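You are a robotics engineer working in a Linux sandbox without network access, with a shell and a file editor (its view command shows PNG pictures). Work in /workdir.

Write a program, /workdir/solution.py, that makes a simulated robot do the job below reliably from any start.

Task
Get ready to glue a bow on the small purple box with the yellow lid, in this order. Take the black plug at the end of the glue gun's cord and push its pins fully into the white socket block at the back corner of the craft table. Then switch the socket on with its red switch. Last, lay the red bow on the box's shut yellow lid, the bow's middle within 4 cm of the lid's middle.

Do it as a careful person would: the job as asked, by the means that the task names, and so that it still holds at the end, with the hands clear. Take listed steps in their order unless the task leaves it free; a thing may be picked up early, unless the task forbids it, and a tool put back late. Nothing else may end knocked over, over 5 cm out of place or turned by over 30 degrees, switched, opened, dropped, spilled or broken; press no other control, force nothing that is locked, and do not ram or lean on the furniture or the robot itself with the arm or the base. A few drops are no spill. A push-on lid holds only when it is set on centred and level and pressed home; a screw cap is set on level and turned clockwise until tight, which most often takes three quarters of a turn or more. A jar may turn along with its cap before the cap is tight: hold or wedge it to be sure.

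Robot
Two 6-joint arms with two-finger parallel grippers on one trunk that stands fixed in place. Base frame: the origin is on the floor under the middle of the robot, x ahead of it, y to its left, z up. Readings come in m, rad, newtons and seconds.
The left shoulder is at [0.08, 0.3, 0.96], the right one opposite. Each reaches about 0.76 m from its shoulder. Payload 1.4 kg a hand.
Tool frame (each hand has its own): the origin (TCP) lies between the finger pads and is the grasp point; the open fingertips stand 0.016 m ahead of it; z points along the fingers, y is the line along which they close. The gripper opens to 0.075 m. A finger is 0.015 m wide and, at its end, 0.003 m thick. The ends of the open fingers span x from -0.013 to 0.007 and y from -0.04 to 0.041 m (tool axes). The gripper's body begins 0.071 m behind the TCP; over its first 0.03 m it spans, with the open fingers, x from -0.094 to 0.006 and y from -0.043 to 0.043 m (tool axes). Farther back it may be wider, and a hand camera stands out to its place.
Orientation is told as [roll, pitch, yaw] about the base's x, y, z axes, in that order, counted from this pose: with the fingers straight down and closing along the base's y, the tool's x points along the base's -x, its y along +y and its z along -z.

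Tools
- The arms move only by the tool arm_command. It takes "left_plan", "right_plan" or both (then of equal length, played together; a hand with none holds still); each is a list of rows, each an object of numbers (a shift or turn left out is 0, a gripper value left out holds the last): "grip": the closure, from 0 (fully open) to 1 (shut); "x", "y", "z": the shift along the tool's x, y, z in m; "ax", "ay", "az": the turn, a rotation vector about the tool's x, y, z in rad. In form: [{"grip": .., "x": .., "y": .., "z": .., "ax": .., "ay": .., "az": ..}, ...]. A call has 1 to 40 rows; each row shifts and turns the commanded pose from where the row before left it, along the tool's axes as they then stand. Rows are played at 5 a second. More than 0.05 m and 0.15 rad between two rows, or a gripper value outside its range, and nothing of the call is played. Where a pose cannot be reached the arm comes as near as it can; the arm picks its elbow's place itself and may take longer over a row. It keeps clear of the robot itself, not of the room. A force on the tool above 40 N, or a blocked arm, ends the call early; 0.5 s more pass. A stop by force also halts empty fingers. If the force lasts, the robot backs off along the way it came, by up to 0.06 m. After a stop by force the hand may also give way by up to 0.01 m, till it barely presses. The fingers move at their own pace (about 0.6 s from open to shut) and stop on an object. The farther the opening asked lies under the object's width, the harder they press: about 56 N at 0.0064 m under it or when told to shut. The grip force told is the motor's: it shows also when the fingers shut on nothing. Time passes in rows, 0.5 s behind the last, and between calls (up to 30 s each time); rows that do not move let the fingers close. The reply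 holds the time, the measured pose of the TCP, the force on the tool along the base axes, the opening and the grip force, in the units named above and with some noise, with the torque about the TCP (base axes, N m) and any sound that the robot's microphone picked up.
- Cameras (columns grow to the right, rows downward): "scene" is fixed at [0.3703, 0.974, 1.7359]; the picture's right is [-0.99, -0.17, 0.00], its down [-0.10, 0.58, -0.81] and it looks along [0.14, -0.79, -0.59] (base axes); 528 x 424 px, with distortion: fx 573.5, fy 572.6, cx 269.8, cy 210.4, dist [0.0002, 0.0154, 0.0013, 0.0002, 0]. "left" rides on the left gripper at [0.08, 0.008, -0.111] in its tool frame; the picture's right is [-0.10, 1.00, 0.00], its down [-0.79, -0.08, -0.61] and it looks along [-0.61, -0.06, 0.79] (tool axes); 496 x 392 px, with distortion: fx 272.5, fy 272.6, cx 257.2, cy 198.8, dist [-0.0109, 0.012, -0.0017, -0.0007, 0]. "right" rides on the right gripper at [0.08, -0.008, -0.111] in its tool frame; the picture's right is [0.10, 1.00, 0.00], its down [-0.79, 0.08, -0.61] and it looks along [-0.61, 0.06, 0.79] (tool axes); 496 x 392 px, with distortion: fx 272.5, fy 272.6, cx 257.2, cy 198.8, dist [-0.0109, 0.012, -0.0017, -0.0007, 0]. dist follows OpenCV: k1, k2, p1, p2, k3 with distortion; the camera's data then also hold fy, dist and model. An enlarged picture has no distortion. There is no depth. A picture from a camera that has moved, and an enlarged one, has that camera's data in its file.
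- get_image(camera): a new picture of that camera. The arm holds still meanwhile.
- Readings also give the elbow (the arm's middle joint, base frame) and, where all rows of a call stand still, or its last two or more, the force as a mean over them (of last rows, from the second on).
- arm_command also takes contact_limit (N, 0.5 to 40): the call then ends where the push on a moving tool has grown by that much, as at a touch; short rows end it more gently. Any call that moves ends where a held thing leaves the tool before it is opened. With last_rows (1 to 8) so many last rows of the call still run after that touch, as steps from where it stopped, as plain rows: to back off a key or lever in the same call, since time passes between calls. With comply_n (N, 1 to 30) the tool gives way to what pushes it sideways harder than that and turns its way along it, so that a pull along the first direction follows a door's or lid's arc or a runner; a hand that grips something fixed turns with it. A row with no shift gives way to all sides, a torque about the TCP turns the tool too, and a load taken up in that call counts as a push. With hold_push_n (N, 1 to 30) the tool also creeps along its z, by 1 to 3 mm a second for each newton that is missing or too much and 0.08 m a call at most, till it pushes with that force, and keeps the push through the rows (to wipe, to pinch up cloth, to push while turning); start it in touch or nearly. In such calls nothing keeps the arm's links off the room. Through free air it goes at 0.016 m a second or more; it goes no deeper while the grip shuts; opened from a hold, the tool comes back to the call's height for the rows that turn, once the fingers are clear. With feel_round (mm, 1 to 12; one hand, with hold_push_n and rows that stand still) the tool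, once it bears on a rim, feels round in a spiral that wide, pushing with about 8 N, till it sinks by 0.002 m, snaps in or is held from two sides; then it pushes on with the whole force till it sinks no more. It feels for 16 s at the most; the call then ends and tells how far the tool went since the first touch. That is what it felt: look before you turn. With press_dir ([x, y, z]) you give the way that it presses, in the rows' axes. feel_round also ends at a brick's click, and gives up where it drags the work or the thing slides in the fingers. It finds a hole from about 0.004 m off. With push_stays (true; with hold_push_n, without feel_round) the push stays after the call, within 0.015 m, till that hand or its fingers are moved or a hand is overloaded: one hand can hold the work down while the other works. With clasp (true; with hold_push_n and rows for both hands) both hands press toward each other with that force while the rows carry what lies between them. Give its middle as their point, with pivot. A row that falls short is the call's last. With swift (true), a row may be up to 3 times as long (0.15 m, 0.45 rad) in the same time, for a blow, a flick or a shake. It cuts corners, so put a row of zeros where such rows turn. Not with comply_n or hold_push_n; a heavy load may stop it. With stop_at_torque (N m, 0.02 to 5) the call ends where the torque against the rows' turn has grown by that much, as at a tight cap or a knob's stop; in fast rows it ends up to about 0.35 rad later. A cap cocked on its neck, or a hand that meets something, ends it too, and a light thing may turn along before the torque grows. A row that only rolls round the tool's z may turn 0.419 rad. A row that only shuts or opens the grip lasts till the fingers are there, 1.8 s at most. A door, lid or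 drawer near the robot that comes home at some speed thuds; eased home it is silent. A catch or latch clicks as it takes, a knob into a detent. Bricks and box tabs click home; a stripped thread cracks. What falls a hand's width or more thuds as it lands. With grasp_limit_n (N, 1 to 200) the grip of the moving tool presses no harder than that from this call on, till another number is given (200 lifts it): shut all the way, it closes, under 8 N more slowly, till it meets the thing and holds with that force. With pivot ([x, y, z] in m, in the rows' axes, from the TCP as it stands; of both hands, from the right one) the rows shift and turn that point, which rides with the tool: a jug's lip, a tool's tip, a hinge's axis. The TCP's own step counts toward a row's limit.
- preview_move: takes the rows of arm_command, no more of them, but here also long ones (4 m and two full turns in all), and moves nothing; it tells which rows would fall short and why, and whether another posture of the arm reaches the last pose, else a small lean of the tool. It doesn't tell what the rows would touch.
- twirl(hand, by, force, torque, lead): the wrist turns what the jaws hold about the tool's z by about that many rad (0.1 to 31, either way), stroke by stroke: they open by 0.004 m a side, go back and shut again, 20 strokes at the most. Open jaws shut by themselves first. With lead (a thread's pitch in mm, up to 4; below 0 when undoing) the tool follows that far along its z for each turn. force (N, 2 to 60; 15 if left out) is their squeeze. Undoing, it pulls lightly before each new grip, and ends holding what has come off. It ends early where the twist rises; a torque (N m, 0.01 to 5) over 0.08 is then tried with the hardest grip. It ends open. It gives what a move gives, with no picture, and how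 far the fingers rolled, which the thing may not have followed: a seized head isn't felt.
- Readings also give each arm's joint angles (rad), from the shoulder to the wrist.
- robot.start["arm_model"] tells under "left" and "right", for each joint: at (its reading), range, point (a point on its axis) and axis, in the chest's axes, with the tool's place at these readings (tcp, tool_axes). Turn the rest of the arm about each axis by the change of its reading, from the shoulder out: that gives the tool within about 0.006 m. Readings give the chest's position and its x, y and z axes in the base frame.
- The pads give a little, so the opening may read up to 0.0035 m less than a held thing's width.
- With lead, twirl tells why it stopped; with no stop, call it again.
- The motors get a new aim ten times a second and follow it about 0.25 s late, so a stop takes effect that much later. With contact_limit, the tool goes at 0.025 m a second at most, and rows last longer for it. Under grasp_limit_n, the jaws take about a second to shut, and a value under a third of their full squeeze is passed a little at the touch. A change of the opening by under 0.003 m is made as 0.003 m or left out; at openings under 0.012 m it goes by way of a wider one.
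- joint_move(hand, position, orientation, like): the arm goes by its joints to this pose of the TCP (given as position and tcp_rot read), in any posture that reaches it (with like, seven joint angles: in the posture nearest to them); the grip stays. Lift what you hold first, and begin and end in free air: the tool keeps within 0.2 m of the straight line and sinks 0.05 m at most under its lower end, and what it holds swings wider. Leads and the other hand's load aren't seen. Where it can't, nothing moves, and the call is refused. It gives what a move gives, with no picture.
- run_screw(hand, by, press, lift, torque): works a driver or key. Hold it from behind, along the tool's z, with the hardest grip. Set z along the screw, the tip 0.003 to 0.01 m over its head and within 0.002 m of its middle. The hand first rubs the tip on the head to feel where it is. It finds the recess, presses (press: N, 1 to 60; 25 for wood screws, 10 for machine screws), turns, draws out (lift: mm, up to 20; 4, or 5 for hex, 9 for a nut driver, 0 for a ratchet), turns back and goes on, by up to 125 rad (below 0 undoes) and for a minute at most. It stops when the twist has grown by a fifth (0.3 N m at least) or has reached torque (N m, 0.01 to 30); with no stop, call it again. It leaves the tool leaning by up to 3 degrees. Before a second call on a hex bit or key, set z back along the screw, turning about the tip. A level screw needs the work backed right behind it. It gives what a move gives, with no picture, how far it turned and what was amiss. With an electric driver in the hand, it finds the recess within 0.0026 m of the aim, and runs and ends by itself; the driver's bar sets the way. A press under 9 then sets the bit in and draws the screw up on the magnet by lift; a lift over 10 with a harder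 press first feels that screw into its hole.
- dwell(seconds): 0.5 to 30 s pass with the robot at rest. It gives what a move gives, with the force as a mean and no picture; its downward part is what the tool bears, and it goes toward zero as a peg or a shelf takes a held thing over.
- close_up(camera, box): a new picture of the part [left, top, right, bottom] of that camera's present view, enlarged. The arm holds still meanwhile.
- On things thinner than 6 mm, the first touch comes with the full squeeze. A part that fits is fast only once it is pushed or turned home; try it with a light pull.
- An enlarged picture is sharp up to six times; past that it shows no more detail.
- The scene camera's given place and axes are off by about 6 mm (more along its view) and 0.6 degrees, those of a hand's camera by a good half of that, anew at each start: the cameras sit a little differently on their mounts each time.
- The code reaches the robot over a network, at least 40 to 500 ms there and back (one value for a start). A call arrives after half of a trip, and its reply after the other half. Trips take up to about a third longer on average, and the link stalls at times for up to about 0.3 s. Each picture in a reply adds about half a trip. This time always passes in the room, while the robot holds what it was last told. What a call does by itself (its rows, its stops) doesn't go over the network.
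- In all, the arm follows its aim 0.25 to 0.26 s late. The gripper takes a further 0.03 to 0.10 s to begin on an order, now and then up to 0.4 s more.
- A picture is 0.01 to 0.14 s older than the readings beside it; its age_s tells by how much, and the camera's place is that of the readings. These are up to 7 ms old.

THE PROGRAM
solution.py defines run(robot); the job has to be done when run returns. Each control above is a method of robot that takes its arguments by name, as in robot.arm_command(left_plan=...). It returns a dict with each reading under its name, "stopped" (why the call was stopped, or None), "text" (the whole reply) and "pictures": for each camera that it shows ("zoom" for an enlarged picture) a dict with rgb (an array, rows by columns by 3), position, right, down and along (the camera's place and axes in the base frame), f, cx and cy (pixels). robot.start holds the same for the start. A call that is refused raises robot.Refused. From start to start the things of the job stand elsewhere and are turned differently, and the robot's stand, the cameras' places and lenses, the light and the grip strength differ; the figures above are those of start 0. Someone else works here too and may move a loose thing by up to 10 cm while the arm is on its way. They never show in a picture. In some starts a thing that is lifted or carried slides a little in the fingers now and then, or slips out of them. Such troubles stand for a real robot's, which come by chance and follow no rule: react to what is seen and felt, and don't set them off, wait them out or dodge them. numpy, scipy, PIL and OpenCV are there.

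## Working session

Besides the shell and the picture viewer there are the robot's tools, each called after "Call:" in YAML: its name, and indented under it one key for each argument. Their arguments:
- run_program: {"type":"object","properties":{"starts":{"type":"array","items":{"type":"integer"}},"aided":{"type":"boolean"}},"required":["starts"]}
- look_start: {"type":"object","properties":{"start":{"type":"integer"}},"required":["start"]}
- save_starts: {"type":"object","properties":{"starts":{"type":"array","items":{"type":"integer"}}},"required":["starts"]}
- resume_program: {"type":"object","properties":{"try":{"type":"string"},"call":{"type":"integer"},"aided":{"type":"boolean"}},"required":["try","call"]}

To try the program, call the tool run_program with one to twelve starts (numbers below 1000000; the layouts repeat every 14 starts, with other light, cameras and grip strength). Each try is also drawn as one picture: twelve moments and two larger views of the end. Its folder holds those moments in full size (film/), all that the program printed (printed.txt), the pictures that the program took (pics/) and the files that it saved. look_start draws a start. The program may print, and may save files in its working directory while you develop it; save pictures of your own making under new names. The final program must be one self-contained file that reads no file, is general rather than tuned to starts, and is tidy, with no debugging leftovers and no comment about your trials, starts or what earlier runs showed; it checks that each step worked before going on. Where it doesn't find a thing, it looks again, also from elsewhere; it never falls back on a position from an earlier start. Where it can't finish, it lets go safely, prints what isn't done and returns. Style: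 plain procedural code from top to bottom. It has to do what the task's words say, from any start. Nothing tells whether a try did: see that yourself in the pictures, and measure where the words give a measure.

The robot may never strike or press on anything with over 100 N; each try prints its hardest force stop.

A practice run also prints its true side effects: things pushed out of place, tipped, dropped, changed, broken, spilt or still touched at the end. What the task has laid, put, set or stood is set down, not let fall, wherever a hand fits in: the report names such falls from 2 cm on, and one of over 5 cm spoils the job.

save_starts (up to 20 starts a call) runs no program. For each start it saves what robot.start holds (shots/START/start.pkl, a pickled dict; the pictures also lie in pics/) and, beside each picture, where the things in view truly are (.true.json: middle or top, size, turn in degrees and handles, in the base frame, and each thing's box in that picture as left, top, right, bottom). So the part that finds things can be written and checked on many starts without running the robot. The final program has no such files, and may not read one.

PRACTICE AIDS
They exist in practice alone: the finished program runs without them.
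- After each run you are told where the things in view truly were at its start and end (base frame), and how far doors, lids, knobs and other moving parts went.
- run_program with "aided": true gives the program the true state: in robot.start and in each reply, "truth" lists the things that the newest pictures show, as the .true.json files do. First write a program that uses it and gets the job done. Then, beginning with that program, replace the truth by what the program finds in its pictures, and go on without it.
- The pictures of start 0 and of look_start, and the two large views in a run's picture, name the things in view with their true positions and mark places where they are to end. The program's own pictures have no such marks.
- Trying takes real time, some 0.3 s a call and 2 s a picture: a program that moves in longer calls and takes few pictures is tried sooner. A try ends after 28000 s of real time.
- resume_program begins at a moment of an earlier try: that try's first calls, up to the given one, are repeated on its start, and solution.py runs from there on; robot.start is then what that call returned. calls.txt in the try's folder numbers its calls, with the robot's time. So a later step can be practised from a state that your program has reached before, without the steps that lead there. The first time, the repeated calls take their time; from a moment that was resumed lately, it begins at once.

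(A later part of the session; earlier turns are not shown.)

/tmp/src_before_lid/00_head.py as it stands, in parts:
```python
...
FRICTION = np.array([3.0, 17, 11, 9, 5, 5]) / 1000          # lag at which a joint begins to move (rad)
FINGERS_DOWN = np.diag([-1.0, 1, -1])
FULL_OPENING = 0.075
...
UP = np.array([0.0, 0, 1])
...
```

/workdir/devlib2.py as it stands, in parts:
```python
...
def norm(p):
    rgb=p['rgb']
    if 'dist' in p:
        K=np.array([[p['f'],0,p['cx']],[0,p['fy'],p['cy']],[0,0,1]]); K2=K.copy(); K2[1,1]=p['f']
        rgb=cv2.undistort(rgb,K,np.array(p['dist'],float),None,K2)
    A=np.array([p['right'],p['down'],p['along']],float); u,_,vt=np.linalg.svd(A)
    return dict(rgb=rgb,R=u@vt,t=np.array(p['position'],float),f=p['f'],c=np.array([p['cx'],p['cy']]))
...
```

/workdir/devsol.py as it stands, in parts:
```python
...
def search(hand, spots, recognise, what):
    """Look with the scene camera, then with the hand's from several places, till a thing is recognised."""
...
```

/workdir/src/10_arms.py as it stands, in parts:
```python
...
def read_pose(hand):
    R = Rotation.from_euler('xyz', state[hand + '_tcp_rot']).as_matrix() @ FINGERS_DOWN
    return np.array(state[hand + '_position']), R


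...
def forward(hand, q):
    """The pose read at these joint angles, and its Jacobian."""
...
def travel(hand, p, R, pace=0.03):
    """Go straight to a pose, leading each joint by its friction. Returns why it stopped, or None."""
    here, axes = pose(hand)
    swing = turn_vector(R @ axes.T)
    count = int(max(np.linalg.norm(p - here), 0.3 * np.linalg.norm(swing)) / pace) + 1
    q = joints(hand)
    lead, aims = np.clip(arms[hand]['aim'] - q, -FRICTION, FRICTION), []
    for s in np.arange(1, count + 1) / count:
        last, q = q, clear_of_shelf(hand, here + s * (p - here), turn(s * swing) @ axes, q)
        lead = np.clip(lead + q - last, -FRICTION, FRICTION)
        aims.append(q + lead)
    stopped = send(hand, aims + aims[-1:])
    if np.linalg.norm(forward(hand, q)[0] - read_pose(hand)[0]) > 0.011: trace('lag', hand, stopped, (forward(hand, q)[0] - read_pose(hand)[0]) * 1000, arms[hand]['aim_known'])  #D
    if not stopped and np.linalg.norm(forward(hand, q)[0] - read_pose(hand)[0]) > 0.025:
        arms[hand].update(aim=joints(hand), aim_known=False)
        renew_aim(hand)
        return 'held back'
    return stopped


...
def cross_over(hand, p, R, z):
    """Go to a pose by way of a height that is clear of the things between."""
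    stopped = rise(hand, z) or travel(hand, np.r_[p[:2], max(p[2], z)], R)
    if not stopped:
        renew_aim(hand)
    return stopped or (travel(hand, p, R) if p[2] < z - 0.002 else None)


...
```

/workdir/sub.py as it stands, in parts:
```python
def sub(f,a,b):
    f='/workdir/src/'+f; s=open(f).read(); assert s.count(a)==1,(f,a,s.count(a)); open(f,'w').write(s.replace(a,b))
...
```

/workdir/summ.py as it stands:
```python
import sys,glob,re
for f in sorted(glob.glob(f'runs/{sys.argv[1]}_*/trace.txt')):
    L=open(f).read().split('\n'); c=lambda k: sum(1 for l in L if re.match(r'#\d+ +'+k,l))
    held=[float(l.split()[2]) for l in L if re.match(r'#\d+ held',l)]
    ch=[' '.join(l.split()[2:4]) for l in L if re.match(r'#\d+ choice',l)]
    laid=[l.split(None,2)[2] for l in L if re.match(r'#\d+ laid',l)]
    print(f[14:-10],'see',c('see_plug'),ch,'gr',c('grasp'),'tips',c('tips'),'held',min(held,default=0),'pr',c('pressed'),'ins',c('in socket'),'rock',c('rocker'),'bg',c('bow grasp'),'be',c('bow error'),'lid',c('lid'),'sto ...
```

```bash
cd /workdir; python3 summ.py 035 | cut -c1-200; grep -h " lag " runs/035_*/trace.txt | grep -v -E "tips|stopped" | awk '{print}' | python3 -c "
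import sys,re,numpy as np
v=[(np.linalg.norm([float(x) for x in re.search(r'\[(.*)\]',l)[1].split()]),l.strip()) for l in sys.stdin]
for a,l in sorted(v)[-6:]: print(round(a),l)"; grep -h -E " lid |down" runs/035_start234/trace.txt runs/035_start239/trace.txt | cut -c1-170
```

```text
234 see 2 ['0 36'] gr 7 tips 10 held 0.69 pr 1 ins 1 rock 2 bg 1 be 4 lid 4 stops #62lF ['[5.9 -2.8 7.0] True'] #62snap #76click
237 see 4 ['0 36'] gr 5 tips 15 held 0.73 pr 1 ins 1 rock 2 bg 1 be 3 lid 4 stops #69lF ['[3.9 -4.8 7.0] True'] #69snap #83click
238 see 2 ['0 42'] gr 8 tips 12 held 0.64 pr 1 ins 1 rock 2 bg 1 be 3 lid 4 stops #68lB ['[-9.9 2.4 7.0] True'] #68snap #81click
239 see 4 ['0 42'] gr 6 tips 13 held 0.69 pr 2 ins 1 rock 2 bg 1 be 4 lid 5 stops #66lB #67lB ['[-5.9 2.0 7.0] True'] #67snap #82click
241 see 2 ['0 36'] gr 9 tips 13 held 0.71 pr 2 ins 1 rock 2 bg 1 be 3 lid 4 stops #73lB #74lB ['[-0.3 -7.3 7.0] True'] #74snap #88click
245 see 2 ['180 48'] gr 7 tips 13 held 0.78 pr 1 ins 1 rock 2 bg 1 be 3 lid 4 stops #72lB ['[-8.0 -1.4 7.0] True'] #72snap #86click
248 see 2 ['0 36'] gr 3 tips 13 held 0.64 pr 1 ins 1 rock 2 bg 1 be 4 lid 4 stops #60lB ['[5.1 -6.6 7.0] True'] #60snap #74click
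263 see 2 ['180 36'] gr 6 tips 11 held 0.72 pr 1 ins 1 rock 2 bg 1 be 3 lid 4 stops #63lB ['[-4.4 -4.7 7.0] True'] #63snap #76click
15 #74 lag left None [5.2 1.7 13.8] False
15 #13 lag left None [2.7 0.2 14.9] True
18 #70 lag left None [6.8 -0.7 16.2] False
19 #76 lag left None [8.9 0.8 17.1] False
21 #97 lag right None [5.0 0.1 20.3] True
28 #14 lag left None [4.3 0.7 28.0] True
#85 lid {'at': array([ 0.5948, -0.3933,  0.951 ]), 'heading': np.float64(103.39686657535621)} [-4.2 -1.2 0.0] [0.0 0.0 10.0]
#102 down [9.4 9.3 9.1 9.0 8.9 8.7 8.6]
#117 down [10.7 9.4 9.4 4.8 4.1 2.0 0.5 0.2 0.1 0.0 0.0 -0.3]
#123 lid {'at': array([ 0.5919, -0.3994,  0.951 ]), 'heading': np.float64(104.88307019576774)} [-4.8 -1.1 0.0] [0.0 0.0 8.8]
#125 lid {'at': array([ 0.5911, -0.3937,  0.951 ]), 'heading': np.float64(104.56636648924962)} [-4.6 -1.3 -0.0] [0.0 0.0 7.8]
#142 down [19.3 19.2 18.1 17.6 15.5 14.1 13.4 12.7 10.8 10.3 9.7 8.2 5.5 4.5 3.3 1.9 1.1]
#148 lid {'at': array([ 0.5839, -0.39  ,  0.951 ]), 'heading': np.float64(103.15937407583736)} [-4.3 -1.3 -0.0] [0.0 0.0 8.8]
#91 lid {'at': array([ 0.5376, -0.4129,  0.951 ]), 'heading': np.float64(110.69685235441175)} [0.2 -3.7 0.0] [0.0 0.0 10.2]
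#112 down [22.4 16.9 14.6 12.6 9.4 9.3 9.3 9.3 9.1 9.0 8.5]
#128 down [8.7 15.1 12.0 11.4 7.3 3.4 0.2 -0.0 -0.2 -0.3 -0.3 -0.5 -0.6]
#134 lid {'at': array([ 0.4691, -0.3814,  0.951 ]), 'heading': np.float64(112.87665829958424)} [0.3 -4.2 -0.0] [0.0 0.0 -1.8]
#136 lid {'at': array([ 0.4724, -0.3847,  0.951 ]), 'heading': np.float64(112.86913851232556)} [-0.5 -4.2 0.0] [0.0 0.0 4.6]
#138 lid {'at': array([ 0.4721, -0.3849,  0.951 ]), 'heading': np.float64(112.37499467354165)} [-0.4 -4.5 0.0] [0.0 0.0 4.2]
#149 down [7.7 4.7 4.4 2.1 -0.0 -0.2 -0.3 -0.5 -1.2 -1.4 -1.5]
#155 lid {'at': array([ 0.4752, -0.3902,  0.951 ]), 'heading': np.float64(112.92291899540824)} [-0.1 -4.0 0.0] [0.0 0.0 8.4]
```

```bash
cd /workdir; f=$(grep -l "4.3 0.7 28.0" runs/035_*/trace.txt); echo $f; grep -v -E "ring|held|tips" $f | sed -n 1,22p | cut -c1-150; sed -n '9,20p' $(dirname $f)/calls.txt | tr '\n' ';'; grep -c " lag [lr]" runs/035_*/trace.txt | tr '\n' ' '
```

```text
runs/035_start238/trace.txt
#1 mount right 0.765 [1.3 2.5 3.5] [76.2 -6.9 -109.8]
#6 mount left 0.630 [-2.0 -0.3 7.0] [76.2 6.2 -105.6]
#14 lag left None [4.3 0.7 28.0] True
#16 socket [0.683 0.348 0.802] -3.417 [-1.7 1.9 -2.2] [0.000 0.000 -0.006] None
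#18 see_plug 4 0.920 [0.575 0.055 0.868] -100.403 -0.550 None
#19 lag left None [-0.6 2.1 -11.2] True
#22 see_plug 4 0.910 [0.574 0.021 0.857] -103.326 -1.408 None
#22 choice 0 42 None
#26 grasp 0.070 0.910 [21.9 -7.6 -70.9] [0.341 0.795 0.192] [0.573 0.020 0.857] None
#28 grasp 0.035 0.920 [16.6 -2.4 -24.8] [-0.460 -0.672 -0.015] [0.573 0.023 0.856] None
#30 grasp 0.000 0.760 [-1.2 2.7 0.8] [-0.472 -0.825 0.120] [0.573 0.025 0.856] None
#32 grasp 0.000 0.650 [-3.2 2.8 0.0] [-0.291 -1.199 -0.080] [0.573 0.025 0.857] None
#34 grasp 0.000 0.800 [1.7 0.0 8.7] [-0.698 -1.009 -0.056] [0.574 0.025 0.857] None
#36 grasp 0.000 0.830 [2.9 -2.1 9.1] [-1.0 -1.5 -0.0] [0.574 0.025 0.857] None
#38 grasp 0.000 0.750 [-0.0 -1.0 2.1] [-0.8 -1.8 -0.1] [0.573 0.025 0.857] None
#40 grasp 0.000 0.800 [-0.284 -0.896 -0.201] [-0.7 -1.6 0.0] [0.573 0.024 0.857] None
#41 gap 0.035 53.000
#68    text: ['heard: snap']
#68 stop left stopped in row 13 (left hand): the arm was blocked; the commanded pose is now the measured one
#68 pressed 35 True
#70 lag left None [6.8 -0.7 16.2] False
#73 in socket 0.900 [0.0 0.1 12.2] [0.2 0.0 12.1] None
9 11.6 s arm_command;10 12.4 s joint_move;11 12.5 s get_image;12 12.7 s close_up;13 15.9 s arm_command;14 17.5 s arm_command;15 18.3 s joint_move;16 18.4 s close_up;17 18.8 s get_image;18 18.9 s close_up;19 21.2 s arm_command;20 24.1 s arm_command;runs/035_start234/trace.txt:1 runs/035_start237/trace.txt:0 runs/035_start238/trace.txt:3 runs/035_start239/trace.txt:4 runs/035_start241/trace.txt:3 runs/035_start245/trace.txt:1 runs/035_start248/trace.txt:1 runs/035_start263/trace.txt:1 
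```

```bash
cd /workdir; cat > /tmp/e5.py <<'EOF'
from sub import *
sub('10_arms.py','''    if not stopped and np.linalg.norm(forward(hand, q)[0] - read_pose(hand)[0]) > 0.025:
''','''    if not stopped and np.linalg.norm(forward(hand, q)[0] - SAG * UP - read_pose(hand)[0]) > 0.029:
''')
sub('10_arms.py','''    """Go straight to a pose, leading each joint by its friction. Returns why it stopped, or None."""
''','''    """Go straight to a pose, leading each joint by its friction. Returns why it stopped, or None.

    If the tool ends far from there, something is in its way, and the push on it is taken off at once.
    """
''')
sub('10_arms.py',"return stopped or (travel(hand, p, R) if p[2] < z - 0.002 else None)","return stopped or (travel(hand, p, R, pace=0.02) if p[2] < z - 0.002 else None)")
sub('00_head.py','''FINGERS_DOWN = ''','''SAG = 0.008                                                 # how far under its aim the tool tends to come to rest
FINGERS_DOWN = ''')
EOF
PYTHONPATH=.:$PYTHONPATH python3 /tmp/e5.py; python3 build.py final; awk 'length>120 {print FILENAME": "FNR": "length}' solution.py; python3 -m pyflakes solution.py 2>&1 | head; python3 - <<'EOF'
import ast,re
s=open('solution.py').read(); t=ast.parse(s)
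names=[n.name for n in t.body if isinstance(n,(ast.FunctionDef,ast.ClassDef))]+[x.id for n in t.body if isinstance(n,ast.Assign) for tt in n.targets for x in ast.walk(tt) if isinstance(x,ast.Name)]
print([n for n in names if len(re.findall(r'\b'+n+r'\b',s))<2])
for f in ast.walk(t):
    if isinstance(f,ast.FunctionDef):
        st={x.id for x in ast.walk(f) if isinstance(x,ast.Name) and isinstance(x.ctx,ast.Store)}|{a.arg for a in f.args.args}
        ld={x.id for x in ast.walk(f) if isinstance(x,ast.Name) and isinstance(x.ctx,ast.Load)}
        if st-ld-{'_'}: print(f.name,st-ld-{'_'})
print(re.findall(r'trace|truth|Recorder|#D|pickle|open\(',s))
EOF
cp solution.py final_v2.py
```

```text
1405 lines
python3.13: No module named pyflakes
['run']
[]
```

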